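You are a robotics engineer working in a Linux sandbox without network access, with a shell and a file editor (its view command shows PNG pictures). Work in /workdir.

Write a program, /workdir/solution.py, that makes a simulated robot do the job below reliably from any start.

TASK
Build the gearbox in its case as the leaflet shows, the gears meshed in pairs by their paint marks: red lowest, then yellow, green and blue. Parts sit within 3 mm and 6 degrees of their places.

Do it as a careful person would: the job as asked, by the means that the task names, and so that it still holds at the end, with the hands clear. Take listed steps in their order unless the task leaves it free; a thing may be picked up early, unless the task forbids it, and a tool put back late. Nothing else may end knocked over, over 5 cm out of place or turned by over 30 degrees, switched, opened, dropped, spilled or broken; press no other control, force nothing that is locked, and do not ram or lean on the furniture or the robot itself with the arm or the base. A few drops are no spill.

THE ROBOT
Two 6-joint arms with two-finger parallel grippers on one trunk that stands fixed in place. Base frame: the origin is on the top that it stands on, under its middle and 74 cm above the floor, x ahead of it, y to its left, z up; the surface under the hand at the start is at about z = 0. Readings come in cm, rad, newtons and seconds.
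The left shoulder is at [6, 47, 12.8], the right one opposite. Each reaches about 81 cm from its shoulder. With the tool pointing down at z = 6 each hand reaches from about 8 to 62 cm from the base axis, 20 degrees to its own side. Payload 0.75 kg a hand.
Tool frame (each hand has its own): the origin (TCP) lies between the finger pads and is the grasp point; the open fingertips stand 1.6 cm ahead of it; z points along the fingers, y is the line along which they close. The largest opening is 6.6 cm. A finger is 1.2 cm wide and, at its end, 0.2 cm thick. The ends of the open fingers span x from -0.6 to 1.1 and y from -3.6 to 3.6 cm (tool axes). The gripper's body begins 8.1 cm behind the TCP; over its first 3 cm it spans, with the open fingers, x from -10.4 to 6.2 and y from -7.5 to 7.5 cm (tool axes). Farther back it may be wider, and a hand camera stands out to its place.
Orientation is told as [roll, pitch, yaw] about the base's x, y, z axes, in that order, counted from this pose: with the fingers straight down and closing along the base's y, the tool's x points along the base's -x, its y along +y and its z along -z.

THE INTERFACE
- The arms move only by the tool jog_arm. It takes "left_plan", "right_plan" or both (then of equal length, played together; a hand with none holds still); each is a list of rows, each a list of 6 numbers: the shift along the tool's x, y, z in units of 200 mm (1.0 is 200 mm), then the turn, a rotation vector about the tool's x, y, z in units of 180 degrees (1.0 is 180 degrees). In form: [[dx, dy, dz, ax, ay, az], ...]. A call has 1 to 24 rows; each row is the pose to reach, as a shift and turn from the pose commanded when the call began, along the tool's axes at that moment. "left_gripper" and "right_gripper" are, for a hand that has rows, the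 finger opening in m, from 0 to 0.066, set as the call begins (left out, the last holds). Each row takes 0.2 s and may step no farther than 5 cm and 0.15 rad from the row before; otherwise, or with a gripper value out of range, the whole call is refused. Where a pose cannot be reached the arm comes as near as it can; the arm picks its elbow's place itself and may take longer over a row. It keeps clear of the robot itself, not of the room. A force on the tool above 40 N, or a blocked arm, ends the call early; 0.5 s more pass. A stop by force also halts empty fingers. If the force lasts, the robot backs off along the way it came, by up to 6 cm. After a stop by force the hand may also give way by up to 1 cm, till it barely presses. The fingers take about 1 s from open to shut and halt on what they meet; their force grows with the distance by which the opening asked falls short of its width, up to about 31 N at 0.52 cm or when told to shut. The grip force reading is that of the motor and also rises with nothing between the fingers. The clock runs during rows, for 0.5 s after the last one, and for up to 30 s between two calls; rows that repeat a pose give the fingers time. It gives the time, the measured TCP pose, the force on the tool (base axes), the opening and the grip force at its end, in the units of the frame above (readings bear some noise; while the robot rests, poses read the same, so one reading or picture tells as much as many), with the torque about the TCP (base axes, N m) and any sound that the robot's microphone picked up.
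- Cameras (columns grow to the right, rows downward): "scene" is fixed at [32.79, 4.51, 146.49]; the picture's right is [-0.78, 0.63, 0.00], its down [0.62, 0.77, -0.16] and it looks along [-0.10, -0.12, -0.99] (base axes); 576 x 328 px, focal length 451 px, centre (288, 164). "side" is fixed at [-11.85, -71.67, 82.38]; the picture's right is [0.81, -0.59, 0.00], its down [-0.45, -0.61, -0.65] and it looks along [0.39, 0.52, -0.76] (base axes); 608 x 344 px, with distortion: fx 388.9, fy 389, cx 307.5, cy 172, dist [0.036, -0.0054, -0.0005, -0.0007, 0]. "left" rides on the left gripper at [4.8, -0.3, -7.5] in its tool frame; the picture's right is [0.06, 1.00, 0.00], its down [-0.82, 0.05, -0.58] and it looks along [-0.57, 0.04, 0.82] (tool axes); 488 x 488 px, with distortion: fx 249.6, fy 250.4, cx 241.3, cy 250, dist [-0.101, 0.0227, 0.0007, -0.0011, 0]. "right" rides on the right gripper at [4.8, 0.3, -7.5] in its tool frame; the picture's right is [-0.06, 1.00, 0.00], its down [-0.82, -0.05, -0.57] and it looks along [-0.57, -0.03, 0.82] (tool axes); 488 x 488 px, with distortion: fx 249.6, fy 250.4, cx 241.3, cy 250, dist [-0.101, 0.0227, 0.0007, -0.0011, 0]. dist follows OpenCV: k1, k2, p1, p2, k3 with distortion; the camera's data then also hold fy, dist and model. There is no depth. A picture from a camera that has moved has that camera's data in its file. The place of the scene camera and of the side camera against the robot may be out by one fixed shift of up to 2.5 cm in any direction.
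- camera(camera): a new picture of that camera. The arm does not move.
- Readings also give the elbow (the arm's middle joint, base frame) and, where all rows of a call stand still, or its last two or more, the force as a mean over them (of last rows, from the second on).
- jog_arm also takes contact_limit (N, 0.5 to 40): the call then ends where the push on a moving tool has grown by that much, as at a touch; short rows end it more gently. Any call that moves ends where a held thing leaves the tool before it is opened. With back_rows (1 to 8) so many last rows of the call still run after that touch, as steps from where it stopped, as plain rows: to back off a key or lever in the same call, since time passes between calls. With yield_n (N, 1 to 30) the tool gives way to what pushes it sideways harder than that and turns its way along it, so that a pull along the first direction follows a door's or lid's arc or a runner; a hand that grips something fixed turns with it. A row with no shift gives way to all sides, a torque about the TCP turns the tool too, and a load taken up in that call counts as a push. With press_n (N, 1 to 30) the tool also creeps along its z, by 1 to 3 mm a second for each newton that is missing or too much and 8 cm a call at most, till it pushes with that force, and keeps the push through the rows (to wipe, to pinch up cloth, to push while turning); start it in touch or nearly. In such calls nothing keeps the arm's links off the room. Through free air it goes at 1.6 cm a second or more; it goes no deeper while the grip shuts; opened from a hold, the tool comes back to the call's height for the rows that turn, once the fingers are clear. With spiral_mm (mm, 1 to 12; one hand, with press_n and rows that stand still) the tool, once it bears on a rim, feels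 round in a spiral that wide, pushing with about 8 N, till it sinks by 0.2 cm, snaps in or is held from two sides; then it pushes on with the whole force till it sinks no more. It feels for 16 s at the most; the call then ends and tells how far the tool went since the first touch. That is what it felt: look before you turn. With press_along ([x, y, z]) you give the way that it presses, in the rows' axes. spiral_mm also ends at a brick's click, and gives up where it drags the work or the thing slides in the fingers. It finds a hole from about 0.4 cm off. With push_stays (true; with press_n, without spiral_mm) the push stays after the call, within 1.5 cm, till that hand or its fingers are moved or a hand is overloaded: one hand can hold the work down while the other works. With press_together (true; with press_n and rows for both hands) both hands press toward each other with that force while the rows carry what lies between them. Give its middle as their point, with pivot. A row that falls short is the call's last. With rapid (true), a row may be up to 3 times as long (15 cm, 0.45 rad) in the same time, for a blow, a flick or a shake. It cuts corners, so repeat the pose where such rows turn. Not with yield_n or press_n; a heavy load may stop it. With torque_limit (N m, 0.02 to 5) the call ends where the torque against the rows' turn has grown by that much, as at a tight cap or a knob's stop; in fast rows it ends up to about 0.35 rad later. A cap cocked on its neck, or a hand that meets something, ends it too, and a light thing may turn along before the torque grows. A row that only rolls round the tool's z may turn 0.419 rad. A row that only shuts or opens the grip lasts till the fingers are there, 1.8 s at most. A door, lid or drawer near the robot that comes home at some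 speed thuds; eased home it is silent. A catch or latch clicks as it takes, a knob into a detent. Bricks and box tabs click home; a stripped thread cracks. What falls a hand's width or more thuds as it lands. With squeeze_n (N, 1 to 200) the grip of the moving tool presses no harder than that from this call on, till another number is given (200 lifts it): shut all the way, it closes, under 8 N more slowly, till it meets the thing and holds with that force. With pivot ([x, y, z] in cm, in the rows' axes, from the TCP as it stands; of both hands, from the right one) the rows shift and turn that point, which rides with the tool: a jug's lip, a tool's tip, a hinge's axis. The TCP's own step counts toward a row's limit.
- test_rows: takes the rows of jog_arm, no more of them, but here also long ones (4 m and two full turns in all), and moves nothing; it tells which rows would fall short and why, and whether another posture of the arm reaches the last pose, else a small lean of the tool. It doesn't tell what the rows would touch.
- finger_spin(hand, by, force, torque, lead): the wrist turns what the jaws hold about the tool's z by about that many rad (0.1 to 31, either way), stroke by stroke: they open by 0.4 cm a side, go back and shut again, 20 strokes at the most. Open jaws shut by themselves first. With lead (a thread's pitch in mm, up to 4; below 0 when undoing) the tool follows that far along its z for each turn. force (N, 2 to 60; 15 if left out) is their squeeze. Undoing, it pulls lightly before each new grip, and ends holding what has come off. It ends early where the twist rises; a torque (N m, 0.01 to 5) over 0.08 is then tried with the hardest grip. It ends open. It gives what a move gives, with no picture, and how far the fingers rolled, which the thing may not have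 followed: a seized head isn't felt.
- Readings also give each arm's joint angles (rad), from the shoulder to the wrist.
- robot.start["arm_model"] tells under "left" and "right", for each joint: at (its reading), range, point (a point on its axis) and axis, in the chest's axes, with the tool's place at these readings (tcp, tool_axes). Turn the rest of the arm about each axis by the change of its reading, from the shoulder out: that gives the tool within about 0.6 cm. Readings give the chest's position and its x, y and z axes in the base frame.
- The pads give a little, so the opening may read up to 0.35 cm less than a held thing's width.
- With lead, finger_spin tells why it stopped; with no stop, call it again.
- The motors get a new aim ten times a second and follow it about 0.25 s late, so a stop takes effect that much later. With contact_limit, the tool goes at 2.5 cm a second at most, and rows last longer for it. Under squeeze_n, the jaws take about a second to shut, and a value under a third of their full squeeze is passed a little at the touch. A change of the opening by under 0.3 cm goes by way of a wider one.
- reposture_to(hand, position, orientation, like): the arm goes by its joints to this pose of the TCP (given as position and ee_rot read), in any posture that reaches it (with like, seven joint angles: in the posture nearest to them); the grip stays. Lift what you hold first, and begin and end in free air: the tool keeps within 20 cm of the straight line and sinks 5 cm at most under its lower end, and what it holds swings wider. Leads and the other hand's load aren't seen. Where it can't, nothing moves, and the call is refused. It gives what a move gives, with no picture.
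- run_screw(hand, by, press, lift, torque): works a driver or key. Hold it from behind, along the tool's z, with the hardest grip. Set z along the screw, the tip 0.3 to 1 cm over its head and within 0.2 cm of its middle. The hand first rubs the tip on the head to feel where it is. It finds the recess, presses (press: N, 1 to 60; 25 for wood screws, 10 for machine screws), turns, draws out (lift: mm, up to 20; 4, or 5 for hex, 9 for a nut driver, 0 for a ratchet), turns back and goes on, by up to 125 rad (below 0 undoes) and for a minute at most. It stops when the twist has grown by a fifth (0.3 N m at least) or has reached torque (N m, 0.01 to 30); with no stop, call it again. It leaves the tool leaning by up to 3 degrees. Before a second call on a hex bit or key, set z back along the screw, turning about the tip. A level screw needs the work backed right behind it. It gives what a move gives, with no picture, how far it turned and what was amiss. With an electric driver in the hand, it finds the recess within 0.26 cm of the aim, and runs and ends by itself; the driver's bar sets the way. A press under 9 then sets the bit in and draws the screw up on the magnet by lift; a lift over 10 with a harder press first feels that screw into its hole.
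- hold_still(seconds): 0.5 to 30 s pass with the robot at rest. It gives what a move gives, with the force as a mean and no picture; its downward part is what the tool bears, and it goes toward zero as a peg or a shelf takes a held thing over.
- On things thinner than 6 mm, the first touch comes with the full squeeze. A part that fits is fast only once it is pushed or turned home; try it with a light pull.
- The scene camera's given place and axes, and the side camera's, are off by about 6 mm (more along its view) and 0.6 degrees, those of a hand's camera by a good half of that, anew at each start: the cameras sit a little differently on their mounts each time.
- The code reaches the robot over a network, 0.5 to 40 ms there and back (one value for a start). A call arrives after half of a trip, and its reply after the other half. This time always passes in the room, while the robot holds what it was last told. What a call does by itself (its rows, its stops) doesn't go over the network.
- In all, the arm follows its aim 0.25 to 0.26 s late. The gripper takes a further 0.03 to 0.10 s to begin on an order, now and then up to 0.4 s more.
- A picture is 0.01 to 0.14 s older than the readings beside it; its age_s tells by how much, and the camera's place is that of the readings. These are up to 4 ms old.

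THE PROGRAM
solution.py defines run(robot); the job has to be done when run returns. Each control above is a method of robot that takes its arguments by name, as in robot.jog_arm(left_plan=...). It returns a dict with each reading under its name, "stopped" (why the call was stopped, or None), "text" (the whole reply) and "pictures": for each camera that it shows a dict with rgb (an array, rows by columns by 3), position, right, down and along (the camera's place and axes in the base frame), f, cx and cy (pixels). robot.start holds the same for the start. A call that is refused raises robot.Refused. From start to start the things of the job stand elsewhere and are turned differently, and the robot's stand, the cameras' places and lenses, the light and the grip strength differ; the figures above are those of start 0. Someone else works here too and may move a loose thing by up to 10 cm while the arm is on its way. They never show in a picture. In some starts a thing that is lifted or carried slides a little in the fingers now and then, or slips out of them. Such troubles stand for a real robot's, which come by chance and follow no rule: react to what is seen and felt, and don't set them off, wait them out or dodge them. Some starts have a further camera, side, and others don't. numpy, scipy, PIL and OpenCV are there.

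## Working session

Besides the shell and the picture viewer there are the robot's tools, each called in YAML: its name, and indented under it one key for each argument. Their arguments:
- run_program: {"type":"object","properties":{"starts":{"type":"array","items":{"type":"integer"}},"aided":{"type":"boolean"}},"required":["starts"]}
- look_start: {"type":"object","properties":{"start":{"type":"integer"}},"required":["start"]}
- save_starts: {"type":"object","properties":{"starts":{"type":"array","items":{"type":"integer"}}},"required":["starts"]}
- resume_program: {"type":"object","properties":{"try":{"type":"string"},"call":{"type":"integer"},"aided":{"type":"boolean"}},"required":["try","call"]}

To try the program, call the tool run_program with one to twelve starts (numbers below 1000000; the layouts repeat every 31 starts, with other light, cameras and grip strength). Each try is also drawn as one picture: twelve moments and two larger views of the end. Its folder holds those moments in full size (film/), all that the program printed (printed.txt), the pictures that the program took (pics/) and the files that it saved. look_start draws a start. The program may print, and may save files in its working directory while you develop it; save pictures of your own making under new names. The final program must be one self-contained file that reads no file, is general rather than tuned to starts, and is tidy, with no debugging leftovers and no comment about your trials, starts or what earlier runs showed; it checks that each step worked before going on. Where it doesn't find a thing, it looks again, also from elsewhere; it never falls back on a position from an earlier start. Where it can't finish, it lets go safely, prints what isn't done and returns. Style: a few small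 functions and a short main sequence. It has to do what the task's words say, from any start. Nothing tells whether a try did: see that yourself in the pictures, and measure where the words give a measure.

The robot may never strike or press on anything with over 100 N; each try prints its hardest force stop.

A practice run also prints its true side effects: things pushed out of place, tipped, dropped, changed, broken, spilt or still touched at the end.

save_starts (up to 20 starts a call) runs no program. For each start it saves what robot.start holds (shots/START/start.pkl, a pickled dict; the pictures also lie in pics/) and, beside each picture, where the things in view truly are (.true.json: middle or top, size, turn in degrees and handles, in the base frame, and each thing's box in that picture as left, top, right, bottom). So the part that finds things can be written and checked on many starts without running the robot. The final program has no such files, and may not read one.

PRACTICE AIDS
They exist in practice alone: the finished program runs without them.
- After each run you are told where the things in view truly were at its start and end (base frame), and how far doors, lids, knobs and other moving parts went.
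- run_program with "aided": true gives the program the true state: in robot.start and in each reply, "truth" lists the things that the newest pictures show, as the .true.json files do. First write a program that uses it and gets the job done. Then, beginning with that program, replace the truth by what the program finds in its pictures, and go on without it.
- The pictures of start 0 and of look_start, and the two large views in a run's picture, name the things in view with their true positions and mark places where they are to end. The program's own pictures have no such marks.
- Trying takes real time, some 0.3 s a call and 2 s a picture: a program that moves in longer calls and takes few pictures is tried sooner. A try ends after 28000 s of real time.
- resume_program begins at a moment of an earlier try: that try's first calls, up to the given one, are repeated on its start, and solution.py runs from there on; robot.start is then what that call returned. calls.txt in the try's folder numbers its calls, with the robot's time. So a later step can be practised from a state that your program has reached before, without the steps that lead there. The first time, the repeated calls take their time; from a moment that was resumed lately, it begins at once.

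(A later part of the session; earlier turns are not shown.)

```bash
cd /workdir/dev; cat src/10_geometry.py src/20_arm.py src/30_view.py
```

```text
"""Builds the gearbox in its case with two arms and their hand cameras.

Lengths are in cm and angles in rad; poses are 4 x 4 matrices in the base frame.
"""
import itertools
from contextlib import suppress
from copy import copy
from dataclasses import dataclass

import cv2
import numpy as np
from scipy.optimize import linear_sum_assignment
from scipy.spatial.transform import Rotation


class Trouble(Exception):
    """A step did not work."""


# ---------------------------------------------------------------- geometry

X, Y, Z = np.eye(3)
inv, norm = np.linalg.inv, np.linalg.norm
chance = np.random.default_rng(0)


def turn(axis, angle):
    """Turn about x, y or z (0, 1, 2); an array of angles gives an array of poses."""
    i, j = (axis + 1) % 3, (axis + 2) % 3
    pose = np.tile(np.eye(4), np.shape(angle) + (1, 1))
    pose[..., i, i] = pose[..., j, j] = np.cos(angle)
    pose[..., j, i], pose[..., i, j] = np.sin(angle), -np.sin(angle)
    return pose


def shift(by):
    pose = np.tile(np.eye(4), np.shape(by)[:-1] + (1, 1))
    pose[..., :3, 3] = by
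    return pose


def flat(x, y, yaw=0.0, z=0.0):
    return shift([x, y, z]) @ turn(2, yaw)


def twist(vector):
    """The pose of a shift and a rotation vector."""
    pose = shift(vector[..., :3])
    pose[..., :3, :3] = Rotation.from_rotvec(vector[..., 3:]).as_matrix()
    return pose


def between(a, b):
    """The shift and rotation vector that lead from pose a to pose b, in a's axes."""
    step = inv(a) @ b
    return np.concatenate([step[..., :3, 3], Rotation.from_matrix(step[..., :3, :3]).as_rotvec()], -1)


def apply(pose, points):
    moved = np.atleast_2d(points) @ np.swapaxes(pose[..., :3, :3], -1, -2) + pose[..., None, :3, 3]
    return moved[..., 0, :] if np.ndim(points) == 1 else moved


def unit(vector):
    return vector / norm(vector)


def heading(vector):
    return np.arctan2(vector[1], vector[0])


def lies(pose):
    return pose[2, 2] < 0.3


def wrap(angle, period=2 * np.pi):
    return (angle + period / 2) % period - period / 2


def spokes(count):
    angles = np.arange(count) * 2 * np.pi / count
    return np.c_[np.cos(angles), np.sin(angles), np.zeros(count)]


def square(centre, half, cell):
    steps = np.arange(-half, half, cell)
    return centre + steps[:, None, None] * X + steps[None, :, None] * Y


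def circle(centre, radius, count, sense=1):
    """An outline: rows of a point and the way it runs there, anticlockwise (1) or clockwise (-1)."""
    return np.c_[centre + radius * spokes(count), sense * np.cross(Z, spokes(count))]


def polyline(corners, spacing):
    """An outline that runs from corner to corner."""
    rows = []
    for a, b in zip(corners, corners[1:]):
        count = int(norm(b - a) / spacing) + 1
        rows += [np.r_[a + (b - a) * (k + 0.5) / count, unit(b - a)] for k in range(count)]
    return np.array(rows)


def placed(pose, outline):
    return np.c_[apply(pose, outline[:, :3]), outline[:, 3:] @ pose[:3, :3].T]


def robust_fit(misfit, guess, scale, rounds=6):
    """Least squares in which errors well beyond the scale count for little."""
    values = np.array(guess, float)
    for _ in range(rounds):
        errors = misfit(values)
        slopes = np.array([misfit(values + step) - errors for step in 1e-3 * np.eye(len(values))]) / 1e-3
        weighted = slopes / (1 + errors ** 2 / max(scale, 2 * np.median(np.abs(errors))) ** 2)
        values -= np.linalg.lstsq(weighted @ slopes.T, weighted @ errors, rcond=None)[0]
    return values


# ---------------------------------------------------------------- arms

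UPPER_ARM, FOREARM, HAND, ELBOW_CRANK = 30.585, 30.0, 19.97, 0.19596
JOINT_LOW = np.array([-3.0, -1.6, 0.55, -2.9, 0.25, -2.9])
JOINT_HIGH = np.array([3.0, 1.15, 2.95, 2.9, 2.12, 2.9])
ROW_UNITS = np.repeat([20.0, np.pi], 3)
PINCH = np.array([0.25, 0, 1.1])


def hand(yaw, lean):
    """The tool pointing down, turned by yaw and leaning toward its own camera's side."""
    return turn(2, yaw) @ turn(1, np.pi + lean)


class Arm:
    """One arm. Joints and poses are the true ones: the readings plus calibrated offsets."""

    def __init__(self, robot, side):
        self.robot, self.side = robot, side
        model, chest = robot.start["arm_model"][side], np.array(robot.start["chest position"])
        self.shoulder = chest + model["point"][1]
        self.signs = np.where([1, 0, 0, 1, 0, 1], np.sign(model["axis"][0][2]), 1)
        tool = shift(chest + model["tcp"])
        tool[:3, :3] = np.transpose(model["tool_axes"])
        self.mount = twist(between(tool, camera_pose(robot.start["pictures"][side])))
        self.offsets, self.mount_error = np.zeros((2, 6))
        self.sag = np.array([0, -0.01, -0.012, 0, 0, 0])
        self.white = np.ones(3, np.float32)
        self.part, self.held = None, np.eye(4)
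        self.read(robot.start)
        drooping = self.forward(self.motors + self.sag)
        self.aim = self.inverse(shift(drooping[:3, 3]) @ hand(heading(-drooping[:3, 0]), 0.0))

    def forward(self, q):
        q = np.moveaxis(q, -1, 0)
        return (shift(self.shoulder) @ turn(2, q[0]) @ turn(1, q[1] + ELBOW_CRANK) @ shift(UPPER_ARM * Z)
                @ turn(1, q[2] - ELBOW_CRANK) @ shift(FOREARM * Z)
                @ turn(2, q[3]) @ turn(1, q[4]) @ turn(2, q[5]) @ shift(HAND * Z))

    def inverse(self, pose):
        x, y, z = np.moveaxis(pose[..., :3, 3] - HAND * pose[..., :3, 2] - self.shoulder, -1, 0)
        cosine = (x * x + y * y + z * z - UPPER_ARM ** 2 - FOREARM ** 2) / (2 * UPPER_ARM * FOREARM)
        bend, waist = np.arccos(np.clip(cosine, -1, 1)), np.arctan2(y, x)
        upper = np.arctan2(np.hypot(x, y), z) - np.arctan2(FOREARM * np.sin(bend), UPPER_ARM + FOREARM * np.cos(bend))
        wrist = turn(1, -upper - bend) @ turn(2, -waist) @ pose
        return np.stack([waist, upper - ELBOW_CRANK, bend + ELBOW_CRANK, np.arctan2(wrist[..., 1, 2], wrist[..., 0, 2]),
                         np.arccos(np.clip(wrist[..., 2, 2], -1, 1)), np.arctan2(wrist[..., 2, 1], -wrist[..., 2, 0])], -1)

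    def slack(self, pose):
        """How far the tightest joint is from its end at these poses; negative out of reach."""
        q = self.inverse(pose)
        return np.minimum(q - JOINT_LOW, JOINT_HIGH - q).min(-1)

    def rates(self, q, point):
        """How a point that rides with the tool moves with each joint."""
        moved = self.forward(np.vstack([q, q + 1e-5 * np.eye(6)])) @ np.r_[point, 1]
        return (moved[1:] - moved[0])[:, :3].T / 1e-5

    def read(self, reply):
        """Takes in a reply; the tool's position is told more finely than the joints and refines them."""
        q = np.delete(reply[self.side + "_joint angles"], 2) * self.signs
        rest = reply[self.side + "_position"] - self.forward(q)[:3, 3]
        self.motors = q + np.linalg.pinv(self.rates(q, np.zeros(3))) @ rest
        self.width = reply[self.side + "_width"]

    @property
    def joints(self):
        return self.motors + self.offsets

    @property
    def pose(self):
        return self.forward(self.joints)

    @property
    def load(self):
        """The pose of the part in the fingers."""
        return self.pose @ self.held

    def send(self, aims, **options):
        """Plays joint aims as rows."""
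        for first in range(0, len(aims), 24):
            batch = np.array(aims[first:first + 24])
            rows = between(self.forward(self.aim), self.forward(batch)) / ROW_UNITS
            try:
                reply = self.robot.jog_arm(**{self.side + "_plan": rows.tolist()}, **options)
            except self.robot.Refused as refusal:
                raise Trouble(f"a move was refused ({refusal})") from refusal
            self.read(reply)
            stopped = reply["stopped"] or ("out of reach" if "out of reach" in reply["text"] else None)
            self.aim = self.motors if stopped else batch[-1]
            if stopped:
                self.part = None if "left the tool" in stopped else self.part
                raise Trouble(f"the {self.side} arm was stopped ({stopped})")

    def follow(self, path):
        self.send(path - self.offsets + self.sag)

    def relax(self):
        """Aims at where the arm is, so that it no longer presses on anything."""
        self.follow(self.joints[None])

    def line(self, goal, step=1.5):
        way = between(self.pose, goal)
        count = int(max(norm(way[:3]) / step, norm(way[3:]) / 0.06)) + 1
        self.follow(self.inverse(self.pose @ twist(np.linspace(0, way, count + 1)[1:])))

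    def stir(self, aim, width=0.5, swing=0.0):
        """Moves the aim while circling and twisting ever less, which frees the joints of their friction."""
        share = np.arange(1, 9) / 8
        circling = width * np.minimum(2 - 2 * share, 1) * np.exp(8j * np.pi / 3 * share)
        poses = self.forward(self.aim + np.minimum(2 * share, 1)[:, None] * (aim - self.aim))
        centres = shift(apply(poses, PINCH))
        moves = shift(np.c_[circling.real, circling.imag, 0 * share]) @ turn(2, swing * np.sin(2 * np.pi * share))
        self.send(self.inverse(centres @ moves @ inv(centres) @ poses))

    def nudge(self, step, width, swing=0.0):
        self.stir(self.inverse(shift(step) @ self.forward(self.aim + self.offsets)) - self.offsets, width, swing)

    def settle(self, goal, within, point=PINCH):
        """Stirs the tool to the goal till a point of it is in place or is borne, and so learns the arm's sag."""
        if self.slack(goal) < -0.08:
            raise Trouble(f"the {self.side} hand does not reach")
        self.line(shift(0.3 * Z) @ goal)
        sag, borne = self.sag, 0
        for _ in range(5):
            self.stir(self.inverse(goal) - self.offsets + sag)
            sag = sag + 0.7 * (np.clip(self.aim - self.motors, -0.04, 0.04) - sag)
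            error = apply(self.pose, point) - apply(goal, point)
            borne += error[2] > 0.3
            if borne == 3:
                return self.relax()
            if norm(error / within) < 1:
                break
        self.sag = sag

    def grip(self, width):
        self.send([self.aim], **{self.side + "_gripper": float(np.clip(width / 100, 0, 0.066))})

    def look(self):
        return View(self.robot.camera(camera=self.side)["pictures"][self.side], self)


# ---------------------------------------------------------------- pictures

GREY = np.full(3, 1 / 3, np.float32)
FINGER_EDGE = np.array([[1.04, 1.78, -0.4], [0.9, 0, 1.6], [-0.16, 0, 1.6], [-0.64, 0, -1.4]])
FINGER_HULL = np.array([[0.95, -0.08, 1.8], [-0.45, -0.08, 1.8], [0.95, 0.5, 1.8], [3.1, 0.2, -3.2],
                        [3.1, 3.2, -3.2], [-3.1, 0.2, -3.2], [-3.1, 0.2, -7.0], [-3.1, 3.2, -7.0]])


def camera_pose(picture):
    pose = shift(picture["position"])
    pose[:3, :3] = Rotation.from_matrix(np.c_[picture["right"], picture["down"], picture["along"]]).as_matrix()
    return pose


class View:
    """A picture and its camera. What the fingers hide, or the frame cuts off, reads as NaN."""

    def __init__(self, picture, arm=None):
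        self.arm, self.pose = arm, camera_pose(picture)
        self.focal = np.float32([picture["f"], picture.get("fy", picture["f"])])
        self.centre = np.float32([picture["cx"], picture["cy"]])
        self.lens = np.float32(picture.get("dist", np.zeros(5)))
        self.unmasked, self.rgb = picture["rgb"], picture["rgb"].astype(np.float32)
        if arm:
            self.motors = arm.inverse(self.pose @ inv(arm.mount))
            self.locate()
            for side in (1, -1):
                corners = self.project(apply(self.tool, (FINGER_HULL + arm.width / 2 * Y) * [1, side, 1]))
                cv2.fillConvexPoly(self.rgb, cv2.convexHull(corners.astype(np.int32)), (np.nan,) * 3)

    def locate(self):
        """Works out where the camera stood from the arm's present calibration."""
        self.tool = self.arm.forward(self.motors + self.arm.offsets)
        self.pose = self.tool @ self.arm.mount @ twist(self.arm.mount_error)

    def project(self, points):
        x, y, depth = np.moveaxis((points - self.pose[:3, 3]) @ self.pose[:3, :3], -1, 0).astype(np.float32, "C")
        depth = np.maximum(depth, 0.5 * np.sqrt(x * x + y * y) + 1e-6)
        x, y = x / depth, y / depth
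        k1, k2, p1, p2, k3 = self.lens
        r = x * x + y * y
        gain = 1 + r * (k1 + r * (k2 + r * k3)) + 2 * (p1 * y + p2 * x)
        return np.stack([x * gain + p2 * r, y * gain + p1 * r], -1) * self.focal + self.centre

    def colours(self, pixels):
        return cv2.remap(self.rgb, pixels.astype(np.float32), None, cv2.INTER_LINEAR, borderValue=(np.nan,) * 3)

    def shows(self, points):
        """The share of these points that is in sight."""
        return np.isfinite(self.colours(self.project(points[None]))).mean()

    def from_above(self, centre, half, cell):
        """The level plane through centre as a square picture, and the place of each of its cells."""
        places = square(centre, half, cell)
        return self.colours(self.project(places)), places

    def edges(self, outline, reach):
        """For each point of an outline, where the picture brightens most steeply from its left to its right.

        Returns the pixels, the normals in the picture and the steepness (0 where nothing is seen).
        """
        at = self.project(outline[:, :3])
        across = (self.project(outline[:, :3] + 0.01 * outline[:, 3:]) - at)[:, ::-1] * [-1, 1]
        across /= norm(across, axis=1, keepdims=True) + 1e-12
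        steps = np.arange(-reach - 1.25, reach + 1.3, 0.25)
        profile = self.colours(at[:, None] + steps[:, None] * across[:, None]) @ GREY
        rise = profile[:, 8:] - profile[:, :-8]
        rise[np.isnan(rise).any(1)] = 0
        best = rise[:, 1:-1].argmax(1) + 1
        before, peak, after = (rise[np.arange(len(at)), best + k] for k in (-1, 0, 1))
        offset = steps[best + 4] + np.clip((before - after) / np.minimum(before + after - 2 * peak, -1e-6), -1, 1) / 8
        return at + offset[:, None] * across, across, np.where(peak >= np.maximum(before, after), peak, 0)


class Match:
    """The edges of a picture that lie near a thing's outline."""

    def __init__(self, view, pose, outline, reach):
        pixels, across, steepness = view.edges(placed(pose, outline), reach)
        found = steepness > 8
        self.view, self.points, self.pixels, self.across = view, outline[found, :3], pixels[found], across[found]

    def misfit(self, pose):
        return np.sum((self.view.project(apply(pose, self.points)) - self.pixels) * self.across, 1)


class FingerMatch(Match):
    """The edges of the open fingers, which alone stay dark when a hand's pictures are blended."""

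    def __init__(self, views, reach):
        view = copy(views[0])
        view.rgb = np.percentile([view.unmasked for view in views], 80, 0).astype(np.float32)
        corners = FINGER_EDGE + view.arm.width / 2 * Y
        super().__init__(view, view.tool, np.vstack([polyline(corners, 0.01), polyline(corners[::-1] * [1, -1, 1], 0.01)]), reach)

    def misfit(self, _):
        return 3 * super().misfit(self.view.tool)


def blur(image, sigma):
    return cv2.GaussianBlur(image, (2 * int(2 * sigma) + 1,) * 2, sigma)


def around(image, radius, count):
    """The image as read at points on a circle round each cell."""
    return np.array([np.roll(image, tuple(np.rint(-radius * spoke[:2]).astype(int)), (0, 1)) for spoke in spokes(count)])


def peaks(score, least, apart, most):
    """The cells of the highest local maxima, best first."""
    score = np.nan_to_num(score, nan=-1e9).astype(np.float32)
    rows, columns = np.nonzero((score > least) & (score == cv2.dilate(score, np.ones((2 * apart + 1,) * 2))))
    order = np.argsort(-score[rows, columns])[:most]
    return rows[order], columns[order]


def search_outline(view, outline, centre, half, cell, yaws):
    """The level pose at which the picture's edges best run along an outline, and how well (up to 1)."""
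    image, places = view.from_above(np.r_[centre[:2], outline[0, 2]], half, cell)
    along_x, along_y = np.gradient(blur(np.log(image + 15), 0.8), axis=(0, 1))
    field = np.nan_to_num(((along_x + 1j * along_y) ** 2).mean(2))
    field /= np.abs(field) + 0.025 ** 2
    size = int(norm(outline[:, :2], axis=1).max() / cell) + 1
    best = (-1, None)
    for yaw in yaws:
        turned = placed(turn(2, yaw), outline)
        kernel = np.zeros((2 * size + 1,) * 2, complex)
        np.add.at(kernel, tuple(np.rint(turned[:, :2].T / cell).astype(int) + size), (turned[:, 3:5] @ [1j, -1]) ** 2)
        score = sum(cv2.filter2D(part(field).copy(), -1, part(kernel) / len(outline), borderType=cv2.BORDER_CONSTANT)
                    for part in (np.real, np.imag))
        if score.max() > best[0]:
            best = score.max(), flat(*places.reshape(-1, 3)[score.argmax(), :2], yaw)
    return best
```

```bash
cd /workdir/dev; cat src/40_case.py src/45_faces.py src/50_parts.py
```

```text
# ---------------------------------------------------------------- the case, and calibration on it

RIM_TOP, BOSS_TOP, POCKET_FLOOR = 5.8, 4.67, 4.1
INPUT_AXIS, OUTPUT_AXIS, DRUM_AXIS = (0.0, 2.2), (0.0, -2.2), (5.6, 0.8)
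RIM = np.array([[-7.149, -6.592], [-7.8, -3.25], [-8.002, 0.273], [-7.75, 3.7], [-6.770, 7.050], [-4.7, 9.4],
                [-1.052, 10.281], [2.55, 9.8], [5.212, 7.870], [8.6, 5.95], [10.244, 3.452], [10.5, 0.2],
                [9.489, -3.294], [7.0, -5.8], [4.579, -8.179], [1.65, -9.8], [-1.819, -10.245], [-5.3, -9.15]])
BOLT_HOLES = RIM[::2]
CLAMPS = list(itertools.product((-4.5, 4.5), (-11.3, -9.8, 9.8, 11.3), [1.6], [1.3]))
CASE_SOLIDS = [(0.8, 0, 2.5, 9), (*INPUT_AXIS, 4.3, 2.5), (*OUTPUT_AXIS, 4.3, 2.7), (*DRUM_AXIS, 4.3, 1.6), *CLAMPS]
RIM_OUTLINE = np.vstack([circle([x, y, RIM_TOP], radius, 16, facing) for x, y in BOLT_HOLES
                         for radius, facing in ((0.297, 1), (0.728, -1))])
BOSS_OUTLINE = np.vstack([circle([*axis, BOSS_TOP], radius, 32, facing) for axis, radii in (
    (INPUT_AXIS, (1.776, 2.464)), (OUTPUT_AXIS, (2.024, 2.712)), (DRUM_AXIS, (0.602, 1.602)))
    for radius, facing in zip(radii, (1, -1))])
CASE_OUTLINE = np.vstack([RIM_OUTLINE, BOSS_OUTLINE])
CALIBRATION_SPREAD = np.array([0.02, 0.01, 0.015, 0.08, 0.03, 0.08, 0.3, 0.3, 0.3, 0.008, 0.008, 0.008])


def dark_holes(view, centre, half):
    """The places of small dark holes at the height of the case's rim."""
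    image, places = view.from_above(np.r_[centre[:2], RIM_TOP], half, 0.08)
    grey = blur(image @ GREY, 1.2)
    collar = around(grey, 0.5 / 0.08, 8).min(0)
    return places[peaks((collar - grey) / (collar + 10), 0.1, 10, 50)]


def match_bolt_holes(holes, near=None):
    """Lays the pattern of bolt holes over seen holes; returns the case's pose and the matched pairs."""
    seen, model = holes[:, 0] + 1j * holes[:, 1], BOLT_HOLES @ [1, 1j]
    a, b, i, j = np.ix_(*map(range, (len(seen), len(seen), 9, 9)))
    spin = (seen[a] - seen[b]) / (model[i] - model[j] + 1e-9)
    origin = seen[a] - spin * model[i]
    likely = (np.abs(np.abs(spin) - 1) < 0.09) & (i < j)
    if near is not None:
        likely &= (np.abs(origin - near[:2, 3] @ [1, 1j]) < 5) & (np.abs(spin - near[:2, 0] @ [1, 1j]) < 0.35)
    if not likely.any():
        return None, [], []
    spin, origin = spin[likely], origin[likely]
    gaps = np.abs((origin[:, None] + spin[:, None] * model)[..., None] - seen)
    best = np.clip(1 - gaps.min(2) ** 2 / 0.5, 0, 1).sum(1).argmax()
    pairs = np.flatnonzero(gaps[best].min(1) < 0.7)
    pose = flat(origin[best].real, origin[best].imag, np.angle(spin[best]))
    return pose, np.c_[BOLT_HOLES[pairs], np.full(len(pairs), RIM_TOP)], holes[gaps[best].argmin(1)[pairs]]


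@dataclass
class Sighting:
    """Points of a thing and the pixels at which a picture shows them."""
    view: View
    points: np.ndarray
    pixels: np.ndarray

    def misfit(self, pose):
        return (self.view.project(apply(pose, self.points)) - self.pixels).ravel()


def adjust(arms, case, matches, scale):
    """Fits the arms' joint offsets, their camera mounts and the case's pose to the matches; returns that pose."""
    def adopt(values):
        for arm, own in zip(arms, values[3:].reshape(-1, 2, 6)):
            arm.offsets, arm.mount_error = own
        for match in matches:
            match.view.locate()
        return case @ flat(*values[:3])

    def misfit(values):
        pose, spreads = adopt(values), np.r_[40, 40, 40, np.tile(CALIBRATION_SPREAD, len(arms))]
        return np.concatenate([match.misfit(pose) for match in matches] + [0.4 * values / spreads])

    return adopt(robust_fit(misfit, np.concatenate([np.zeros(3)] + [np.r_[arm.offsets, arm.mount_error] for arm in arms]), scale))


def white_of(views, case):
    """The colour that the case's grey floor has in these views."""
    floor = apply(case, 5.5 * spokes(60) + 2.5 * Z)[None]
    return np.nanmedian([view.colours(view.project(floor)) for view in views], (0, 1, 2))


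# ---------------------------------------------------------------- recognising things

HUES = {"red": 0.1, "yellow": 0.68, "green": 2.35, "blue": -2.6}


def known_mean(values):
    return np.nansum(values, 1, keepdims=True) / (np.isfinite(values).sum(1, keepdims=True, dtype=np.float32) + 1e-6)


def centred(values, strips):
    """Rows of values less the mean of their strip; 0 for what is not known."""
    strip = values.reshape(len(values) * strips, -1)
    return np.nan_to_num(strip - known_mean(strip)).reshape(values.shape)


@dataclass(eq=False)
class Face:
    """How a thing looks: points on it, how strongly each shows a tint (-1 to 1), and which way each faces."""
    tint: str
    points: np.ndarray
    values: np.ndarray
    weight: float = 1.0
    faint: float = 0.03
    normals: np.ndarray = None
    strips: int = 1

    def strength(self, view, places):
        """The tint as seen at these places: a hue, lightness, or sameness with the face's own colour."""
        rgb = view.colours(view.project(places)) / view.arm.white
        if self.tint == "light":
            return np.log(rgb @ GREY + 0.15) / 2
        if self.tint == "plain":
            rgb = np.log(rgb + 0.15)
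            rgb -= known_mean(rgb[:, self.values > 0.9])
            return 0.2 / (1 + 40 * np.sum((2 * rgb - rgb.mean(-1, keepdims=True)) ** 2, -1))
        phases = np.float32(np.arange(3) * 2 * np.pi / 3 - HUES[self.tint])
        return np.maximum(rgb @ np.cos(phases) - 1.5 * np.abs(rgb @ np.sin(phases)), 0)

    def likeness(self, view, poses):
        """For each pose, the correlation between this face and the picture; less where most of it is hidden."""
        seen = self.strength(view, apply(poses, self.points))
        if self.normals is not None:
            eyes = apply(inv(poses), view.pose[:3, 3]) - self.points.mean(0)
            seen[eyes @ self.normals.T < 0.3 * norm(eyes, axis=1, keepdims=True)] = np.nan
        values, grain = self.values + 0 * seen, self.faint ** 2 * np.isfinite(seen).sum(1) + 1e-9
        seen, values = centred(seen, self.strips), centred(values, self.strips)
        pattern = np.maximum(np.sum(values ** 2, 1), 0.4 * len(self.values) * self.values.var())
        return np.sum(seen * values, 1) / np.sqrt(pattern * (np.sum(seen ** 2, 1) + grain))

    def candidates(self, view, centre, half):
        """The places round centre where the picture resembles this level face."""
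        cell, lift = 0.16, self.points[0, 2] * Z
        places = square(centre, half, cell)
        seen, values = np.nan_to_num(self.strength(view, places + lift)), self.values - self.values.mean()
        bins = (np.arange(-32, 34) - 0.5) * cell
        even, signed = (np.histogram2d(*self.points[:, :2].T, bins, weights=w)[0] / len(values) for w in (None, values))
        spread = np.sqrt(cv2.filter2D(seen ** 2, -1, even) - cv2.filter2D(seen, -1, even) ** 2 + self.faint ** 2)
        return places[peaks(cv2.filter2D(seen, -1, signed) / values.std() / spread, 0.4, 8, 8)]


def scatter(inner, outer, z, count=200):
    """Points strewn evenly between two radii, with their radii and bearings."""
    radii, angles = np.linspace(max(inner, 0), outer, count), np.arange(count) * np.pi * (3 - 5 ** 0.5)
    return np.c_[radii * np.cos(angles), radii * np.sin(angles), np.broadcast_to(z, count)], radii, angles


def ring(tint, inner, outer, z, margin=0.3, centre=(0, 0), sign=1):
    points, radii, _ = scatter(inner - margin, outer + margin, z)
    depth = np.minimum(radii - inner, outer - radii)
    return Face(tint, points + [*centre, 0], sign * np.clip(4 * depth / margin, -1, 1))


def rim(tint, radius, z, margin=0.28, sign=1, weight=1.0, centre=(0, 0)):
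    """A round edge, with the tint outside it (1) or inside it (-1)."""
    points, radii, _ = scatter(radius - margin, radius + margin, z)
    return Face(tint, points + [*centre, 0], sign * np.clip(15 * (radii - radius), -1, 1), weight)


def joined(faces):
    return Face(faces[0].tint, np.vstack([face.points for face in faces]), np.hstack([face.values for face in faces]))


def foot_edge(radius):
    """The lower end of a rod as it shows from above."""
    face = rim("plain", radius, 0.3, 0.35, -1)
    face.normals = 9 * face.points * [1, 1, 0]
    return face


def slab(tint, length, width, pose, margin, weight=1.0):
    points = scatter(0, np.hypot(length, width) / 2 + margin, 0, 800)[0]
    depth = np.min([length / 2, width / 2] - np.abs(points[:, :2]), 1)
    near = np.abs(depth) < margin
    return Face(tint, apply(pose, points[near]), np.clip(4 * depth[near] / margin, -1, 1), weight)


def teeth(radius, count, z):
    points, _, angles = scatter(radius - 0.4, radius - 0.15, z)
    return Face("light", points, np.cos(count * angles), 0.5)


def shade(own, beside, sign):
    """Bright steel (1) or dark steel (-1), judged against what lies beside it."""
    return Face("light", np.vstack([own, beside]), sign * np.repeat([1, -1], [len(own), len(beside)]), 0.3, 0.3)


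def ridge():
    """The ridge of a washer's rest, where the washer doesn't hide it."""
    points, radii, _ = scatter(0.3, 2.2, 0, 900)
    points = points[(np.abs(points[:, 0]) < 0.85) & (np.abs(radii - 1.2) > 0.45)]
    return Face("light", points, np.clip(10 * (0.57 - np.abs(points[:, 0])), -1, 1), 0.5)


def drum_skin(ends):
    """The drum in strips that cross its two dark wavy grooves and run on that far over its dark ends."""
    z, angles = np.meshgrid(np.linspace(1.6 - ends, 8.9 + ends, 48), np.arange(16) * np.pi / 8)
    grooves = [middle + 0.42 * np.clip(2 * wave(2 * angles), -1, 1) for middle, wave in ((3.95, np.sin), (6.55, np.cos))]
    beyond = (z - np.clip(z, 1.6, 8.9)).reshape(-1, 1)
    values = np.where(beyond[:, 0], -1, np.clip(6 * (np.abs(z - grooves).min(0) - 0.27), -1, 1).ravel())
    outward = np.repeat(spokes(16), 48, 0)
    points = outward * np.where(beyond, 1.55 - np.abs(beyond), 1.9) + (z.reshape(-1, 1) - beyond) * Z
    return Face("light", points, values, 0.4, normals=np.where(beyond, np.sign(beyond) * Z, outward), strips=16)


def best_pose(views, faces, pose, shifts, turns=(), centre=None, tries=100):
    """Narrows down on the pose at which a thing's faces fit best; returns the likeness and that pose.

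    Shifts and turns (rotation vectors about the centre) are the farthest it may have moved, either way.
    """
    centre = pose[:3, 3] if centre is None else centre

    def poses(shares):
        moved = shift(centre + shares[:, len(turns):] @ shifts)
        for share, vector in zip(shares.T, turns):
            moved = moved @ twist(np.outer(share, np.r_[0, 0, 0, vector]))
        return moved @ shift(-centre) @ pose

    shares = chance.uniform(-1, 1, (3 * tries, len(shifts) + len(turns)))
    for noise in (0.15, 0.08, 0.04, 0.02, 0.01, 0.005, 0):
        tried = poses(shares)
        scores = sum(face.weight * face.likeness(view, tried) for face in faces for view in views)
        best = shares[np.argsort(0.02 * np.sum(shares ** 2, 1) - scores)[:8]]
        a, b, c = best[chance.integers(8, size=(3, tries))]
        shares = np.vstack([best, a + chance.random((tries, 1)) * (b - c) + chance.normal(0, noise, a.shape)])
    return scores.max() / len(views) / sum(face.weight for face in faces), tried[scores.argmax()]

# ---------------------------------------------------------------- the parts

@dataclass
class Holder:
    """What a part is laid out on: how far it lifts the part, the room it takes, and its faces in the part's frame."""
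    lift: float
    solids: list
    faces: list


@dataclass(eq=False)
class Part:
    """A part. Its frame has the origin in the middle of its foot, and z up."""
    name: str
    axis: tuple         # where it belongs in the case
    radius: float       # where the fingers take it
    height: float
    pinch: float        # how far above its foot they take it
    entry: float        # the height of its foot where it meets its pocket or shaft
    seat: float         # the height of its foot when it is home
    faces: list         # what locates it
    traits: list = ()   # what tells it from its like
    period: float = 0   # the turn after which it looks the same; 0 if it is round
    holder: Holder = None
    solids: list = None  # the upright cylinders it is made of: x, y, top and radius
    grips: list = None   # where it may be taken: x, y and the hand's yaw
    flank: list = ()     # how it looks when it lies on its side
    sure: float = 0.4    # the likeness at which it counts as seen
    may_be_home: bool = False  # whether it was right over its place when it was lost

    def __post_init__(self):
        self.solids = np.array(self.solids or [(0, 0, self.height, self.radius)])
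        self.grips = np.array(self.grips or [(0, 0, yaw) for yaw in YAWS])
        self.badge, self.tries = [*self.traits, *self.faces][0], 30 + 10 * int(self.period) ** 2
        self.lean_costs = 8 * (LEANS - 0.1) ** 2 if self.holder is REST else 2 * (LEANS + 0.1) ** 2

    def points(self):
        return np.vstack([[x, y, z] + radius * np.vstack([spokes(8), spokes(4) / 3]) for x, y, top, radius in self.solids
                          for z in np.arange(0, top, 2.5)])


YAWS, LEANS = np.radians(np.arange(-180, 180, 10)), np.arange(-9, 10) * 0.1
BLOCK = Holder(0.4, [(0, 0, 2.6, 4.3)], [slab("yellow", 7, 6, shift(2.6 * Z), 0.9)])
BLOCK_BLOB = ring("yellow", -9, 3.7, 2.6, margin=1.2)
REST = Holder(1.4, [(0, 0, -1.0, 3.0), (0, -1.5, 1.0, 0.7), (0, 1.5, 1.0, 0.7)],
              [slab("blue", 4.6, 4.6, shift(-1.1 * Z), 0.6, 0.5), ridge()])
BOLT_RIMS = joined([rim("light", 0.3, RIM_TOP, centre=hole) for hole in BOLT_HOLES])
LEAFLET_SLOPE = np.pi / 3
LEAFLET = slab("light", 30, 42, shift(0.5 * Z) @ turn(1, -LEAFLET_SLOPE) @ shift(15 * X), 2.5)
PLATE_BORES = np.array([DRUM_AXIS, INPUT_AXIS, OUTPUT_AXIS]) - DRUM_AXIS
PLATE_MIDDLE = np.array([-4.1, -0.5])


def bearing(name, axis, radius, seal):
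    return Part(name + " ball bearing", axis, radius, 1.1, 1.1, BOSS_TOP, POCKET_FLOOR, [ring("red", *seal, 1.1)])


def shaft(name, axis, radius, length, steel):
    body = shade(scatter(0, 0.3, np.linspace(7, length - 1, 30), 30)[0], scatter(2, 2.5, 2.6, 30)[0], steel)
    return Part(name + " shaft", axis, radius, length, length - 2.5, 5.2, 1.8,
                [rim("plain", radius - 0.13, length, sign=-1)], [body], np.pi, BLOCK, sure=0.58)


def gear(colour, level, on, count, paint, steel):
    radius = (count + 1.5) / 10
    body = shade(scatter(1.4, radius - 0.3, 1.4, 30)[0], scatter(radius + 0.7, radius + 1, 0, 30)[0], steel)
    return Part(f"{colour} marked {on.name.split()[0]} gear", on.axis, radius, 1.4, 0.8, on.seat + on.height, 5.2 + 1.7 * level,
                [rim(colour, paint, 1.7)], [ring(colour, paint, 1.25, 1.66), teeth(radius, count, 1.5), body],
                2 * np.pi / count)


def washer(name, on, inner, outer):
    return Part(name + " shaft washer", on.axis, outer, 0.2, 0.8, on.seat + on.height, 12.0,
                [ring("yellow", inner, outer, 0.15)], [], np.pi, REST)


BEARINGS = [bearing("small", INPUT_AXIS, 1.75, (1.08, 1.43)), bearing("large", OUTPUT_AXIS, 2.0, (1.175, 1.67))]
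SHAFTS = [shaft("input", INPUT_AXIS, 0.75, 13.2, 1), shaft("output", OUTPUT_AXIS, 0.85, 12.0, -1)]
GEAR_PAIRS = [[gear(colour, level, SHAFTS[0], 16 + 3 * level, 0.895, 1), gear(colour, level, SHAFTS[1], 28 - 3 * level, 0.96, -1)]
              for level, colour in enumerate(HUES)]
GEARS = sum(GEAR_PAIRS, [])
WASHERS = [washer("small", SHAFTS[0], 0.755, 1.375), washer("large", SHAFTS[1], 0.855, 1.47)]
DRUM_DISC, DRUM_SKIN, DRUM_TIP = rim("light", 1.6, 8.9, 0.2), drum_skin(0.8), rim("plain", 0.4, 10.2, 0.15, -1, 0.3)
DRUM = Part("selector drum", DRUM_AXIS, 1.9, 10.2, 7.3, BOSS_TOP, 3.1, [DRUM_DISC, DRUM_SKIN, DRUM_TIP],
            [ring("light", 0.6, 1.55, 8.9, 0.35, sign=-1)], np.pi, solids=[(0, 0, 8.9, 1.9), (0, 0, 10.2, 0.6)],
            flank=[DRUM_SKIN, drum_skin(-0.1)], sure=0.45)
END_FOR_END = shift(10.5 * Z) @ turn(0, np.pi)
BUSH_SIZES = list(zip(PLATE_BORES, (0.92, 1.07, 1.17)))
BUSHES = [ring("yellow", outer - 0.36, outer, 0.85, centre=hole) for hole, outer in BUSH_SIZES]
BUSH_RIMS = [rim("yellow", outer, 0.85, sign=-1, centre=hole) for hole, outer in BUSH_SIZES]
PLATE = Part("bearing plate", DRUM_AXIS, 1.53, 0.9, 0.65, 15.0, 12.2, [joined(BUSHES), joined(BUSH_RIMS)], BUSHES,
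             sure=0.45, period=2 * np.pi, solids=[(x, y, 0.9, 1.7) for x, y in PLATE_BORES],
             grips=[(*hole, heading(hole - PLATE_MIDDLE) + flip + off)
                    for hole in PLATE_BORES for flip in (0, np.pi) for off in (-0.15, 0, 0.15)])
EMPTY_BLOCKS = [Part("empty block", None, 0, 2.6, 0, 0, 0, [ring("light", -1, 0.55, 2.6, 0.7, sign=-1)], [], np.pi, BLOCK, sure=0.8)
                for _ in range(3)]
STEPS = [BEARINGS, SHAFTS, *GEAR_PAIRS, WASHERS, [DRUM], [PLATE]]
PARTS = [part for number, step in enumerate(STEPS) for part in (step[::-1] if number % 2 else step)]


def groups(places, apart):
    """For each place, the number of the first place that lies near it."""
    places = np.reshape(places, (-1, 3))
    return np.array([np.argmax(norm((places - place)[:, :2], axis=1) < apart) for place in places], int)


def appraise(view, part, place, reach):
    """How well the part, as it is laid out, fits near this place; and its pose."""
    faces = [*part.faces, *part.traits, *(part.holder.faces if part.holder else [])]
    return best_pose([view], faces, shift(place), [reach * X, reach * Y], [part.period / 2 * Z], tries=part.tries)


def witnesses(views, points):
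    """The four nearest views that show these points."""
    showing = [view for view in views if view.shows(points) > 0.9]
    return sorted(showing, key=lambda view: norm((view.pose[:3, 3] - points[0]) * [1.5, 1.5, 1]))[:4]


def finds_laid_out(views, part):
    """The likeness and pose of the part at each place where the views may show it as it is laid out."""
    face, reach = (BLOCK_BLOB, 1.2) if part.holder is BLOCK else (part.badge, 0.4)
    lift = part.holder.lift if part.holder else 0
    places = np.vstack([face.candidates(view, np.r_[view.tool[:2, 3], lift], 24) for view in views])
    group = groups(places, 2)
    for place in (np.median(places[group == k], 0) for k in set(group)):
        fits = [appraise(view, part, place, reach) for view in witnesses(views, place + part.height * Z + 1.5 * spokes(12))]
        if fits:
            yield np.mean(sorted(score for score, _ in fits)[-3:]), max(fits, key=lambda fit: fit[0])[1]


def finds_tumbled(views, part, centre):
    """The likeness and pose of the part wherever round centre it may rest on something, level or aslant."""
    faces, badge = [*part.faces, *part.traits], part.badge.points[0, 2] * Z
    shapes = [part.badge] + [ring(part.badge.tint, -1, 0.9, badge[2], 0.9)] * (part not in (DRUM, PLATE))
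    for view, lift, shape in itertools.product(views, (1, 4, 7, 10), shapes):
        for place in shape.candidates(view, np.r_[centre[:2], lift], 17):
            showing = witnesses(views, place + badge + 1.5 * spokes(12))[:3]
            if len(showing) < 2:
                continue
            shifts = [1.7 * unit(place + badge - view.pose[:3, 3]), 0.3 * X, 0.3 * Y]
            likeness, pose = best_pose(showing, [part.badge], shift(place), shifts, [0.9 * X, 0.9 * Y], place + badge, 150)
            mark = apply(pose, badge)
            for guess, tilt in ((shift(mark - badge), 0), (pose, 0.15)) if likeness > part.sure else ():
                turns = [part.period / 2 * guess[:3, 2], tilt * X, tilt * Y]
                likeness, found = best_pose(showing, faces, guess, [0.05 * X, 0.05 * Y, 0.2 * Z], turns, mark, 60 + part.tries)
                yield likeness - 0.1 * tilt, found


def finds_lying(views, part, place):
    """The likeness and pose of the part, if it lay on its side at this place."""
    centre = np.r_[place[:2], part.radius]
    showing = witnesses(views, centre + 3 * spokes(12))
    for yaw in np.arange(4) * np.pi / 4 if showing else ():
        pose = shift(centre) @ turn(2, yaw) @ turn(1, np.pi / 2) @ shift(-part.height / 2 * Z)
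        yield best_pose(showing, part.flank, pose, [3.5 * X, 3.5 * Y], [0.5 * Z, 1.6 * pose[:3, 2]], centre, tries=500)


def find_parts(views, parts, earlier):
    """Gives each part the pose at the place that suits it best, above all its earlier one; no place twice."""
    finds = [(row, *find) for row, part in enumerate(parts) for find in finds_laid_out(views, part) if find[0] > part.sure - 0.1]
    finds.sort(key=lambda find: find[1])
    merits, found = np.zeros((len(parts), len(finds))), {}
    for (row, likeness, pose), spot in zip(finds, groups([pose[:3, 3] for *_, pose in finds], 3)):
        unmoved = parts[row] in earlier and norm((earlier[parts[row]] - pose)[:3, 3]) < 2
        merits[row, spot], found[row, spot] = likeness - parts[row].sure + 0.1 + 0.3 * unmoved, pose
    return {parts[pair[0]]: found[pair] for pair in zip(*linear_sum_assignment(-merits)) if pair in found}


def find_part(views, part, place, home, others):
    """The likeness and pose of the part near a place, however it lies there; the other parts' places are known."""
    finds = list(finds_laid_out(views, part) if part in SHAFTS else finds_tumbled(views, part, place))
    finds += finds_lying(views, part, place) if part.flank else []
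    taken = np.vstack([apply(pose, other.solids[:, :3]) for other, pose in others.items()])
    finds = [find for find in finds if norm(taken - apply(find[1], part.height * Z), axis=1).min() > 1 + part.height / 6]
    showing = witnesses(views, apply(home, part.faces[0].points))
    if part.may_be_home and len(showing) > 1:
        finds.append(best_pose(showing, part.faces[:1], home, [0.2 * X, 0.2 * Y]))
    return max(finds, key=lambda find: find[0], default=(0, None))


def strays(views, obstacles):
    """The places on the table where something shows that is none of the known obstacles."""
    layers = []
    for view in views:
        image, places = view.from_above(np.array([55, 0, 2]), 62, 0.25)
        light = np.log(image @ GREY + 15)
        light[norm(places - view.pose[:3, 3], axis=2) > 55] = np.nan
        layers.append(blur((light - blur(light, 2)) ** 2, 4)[::3, ::3])
    contrast, places = np.sort(layers, 0)[1], places[::3, ::3]
    free = gaps(shift(places - 2 * Z), np.zeros((1, 3)), obstacles)[..., 1:].min(-1) > 1
    return places[peaks(contrast * (free & (places[..., 0] > 2)), 0, 5, 4)]


def find_leaflet(views, case):
    frame = case @ shift(20 * X)
    showing = sorted(views, key=lambda view: -view.shows(apply(frame, LEAFLET.points)))[:16]
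    return best_pose(showing, [LEAFLET], frame, [9 * case[:3, 0], 20 * case[:3, 1]], [0.35 * Z], tries=250)[1]
```

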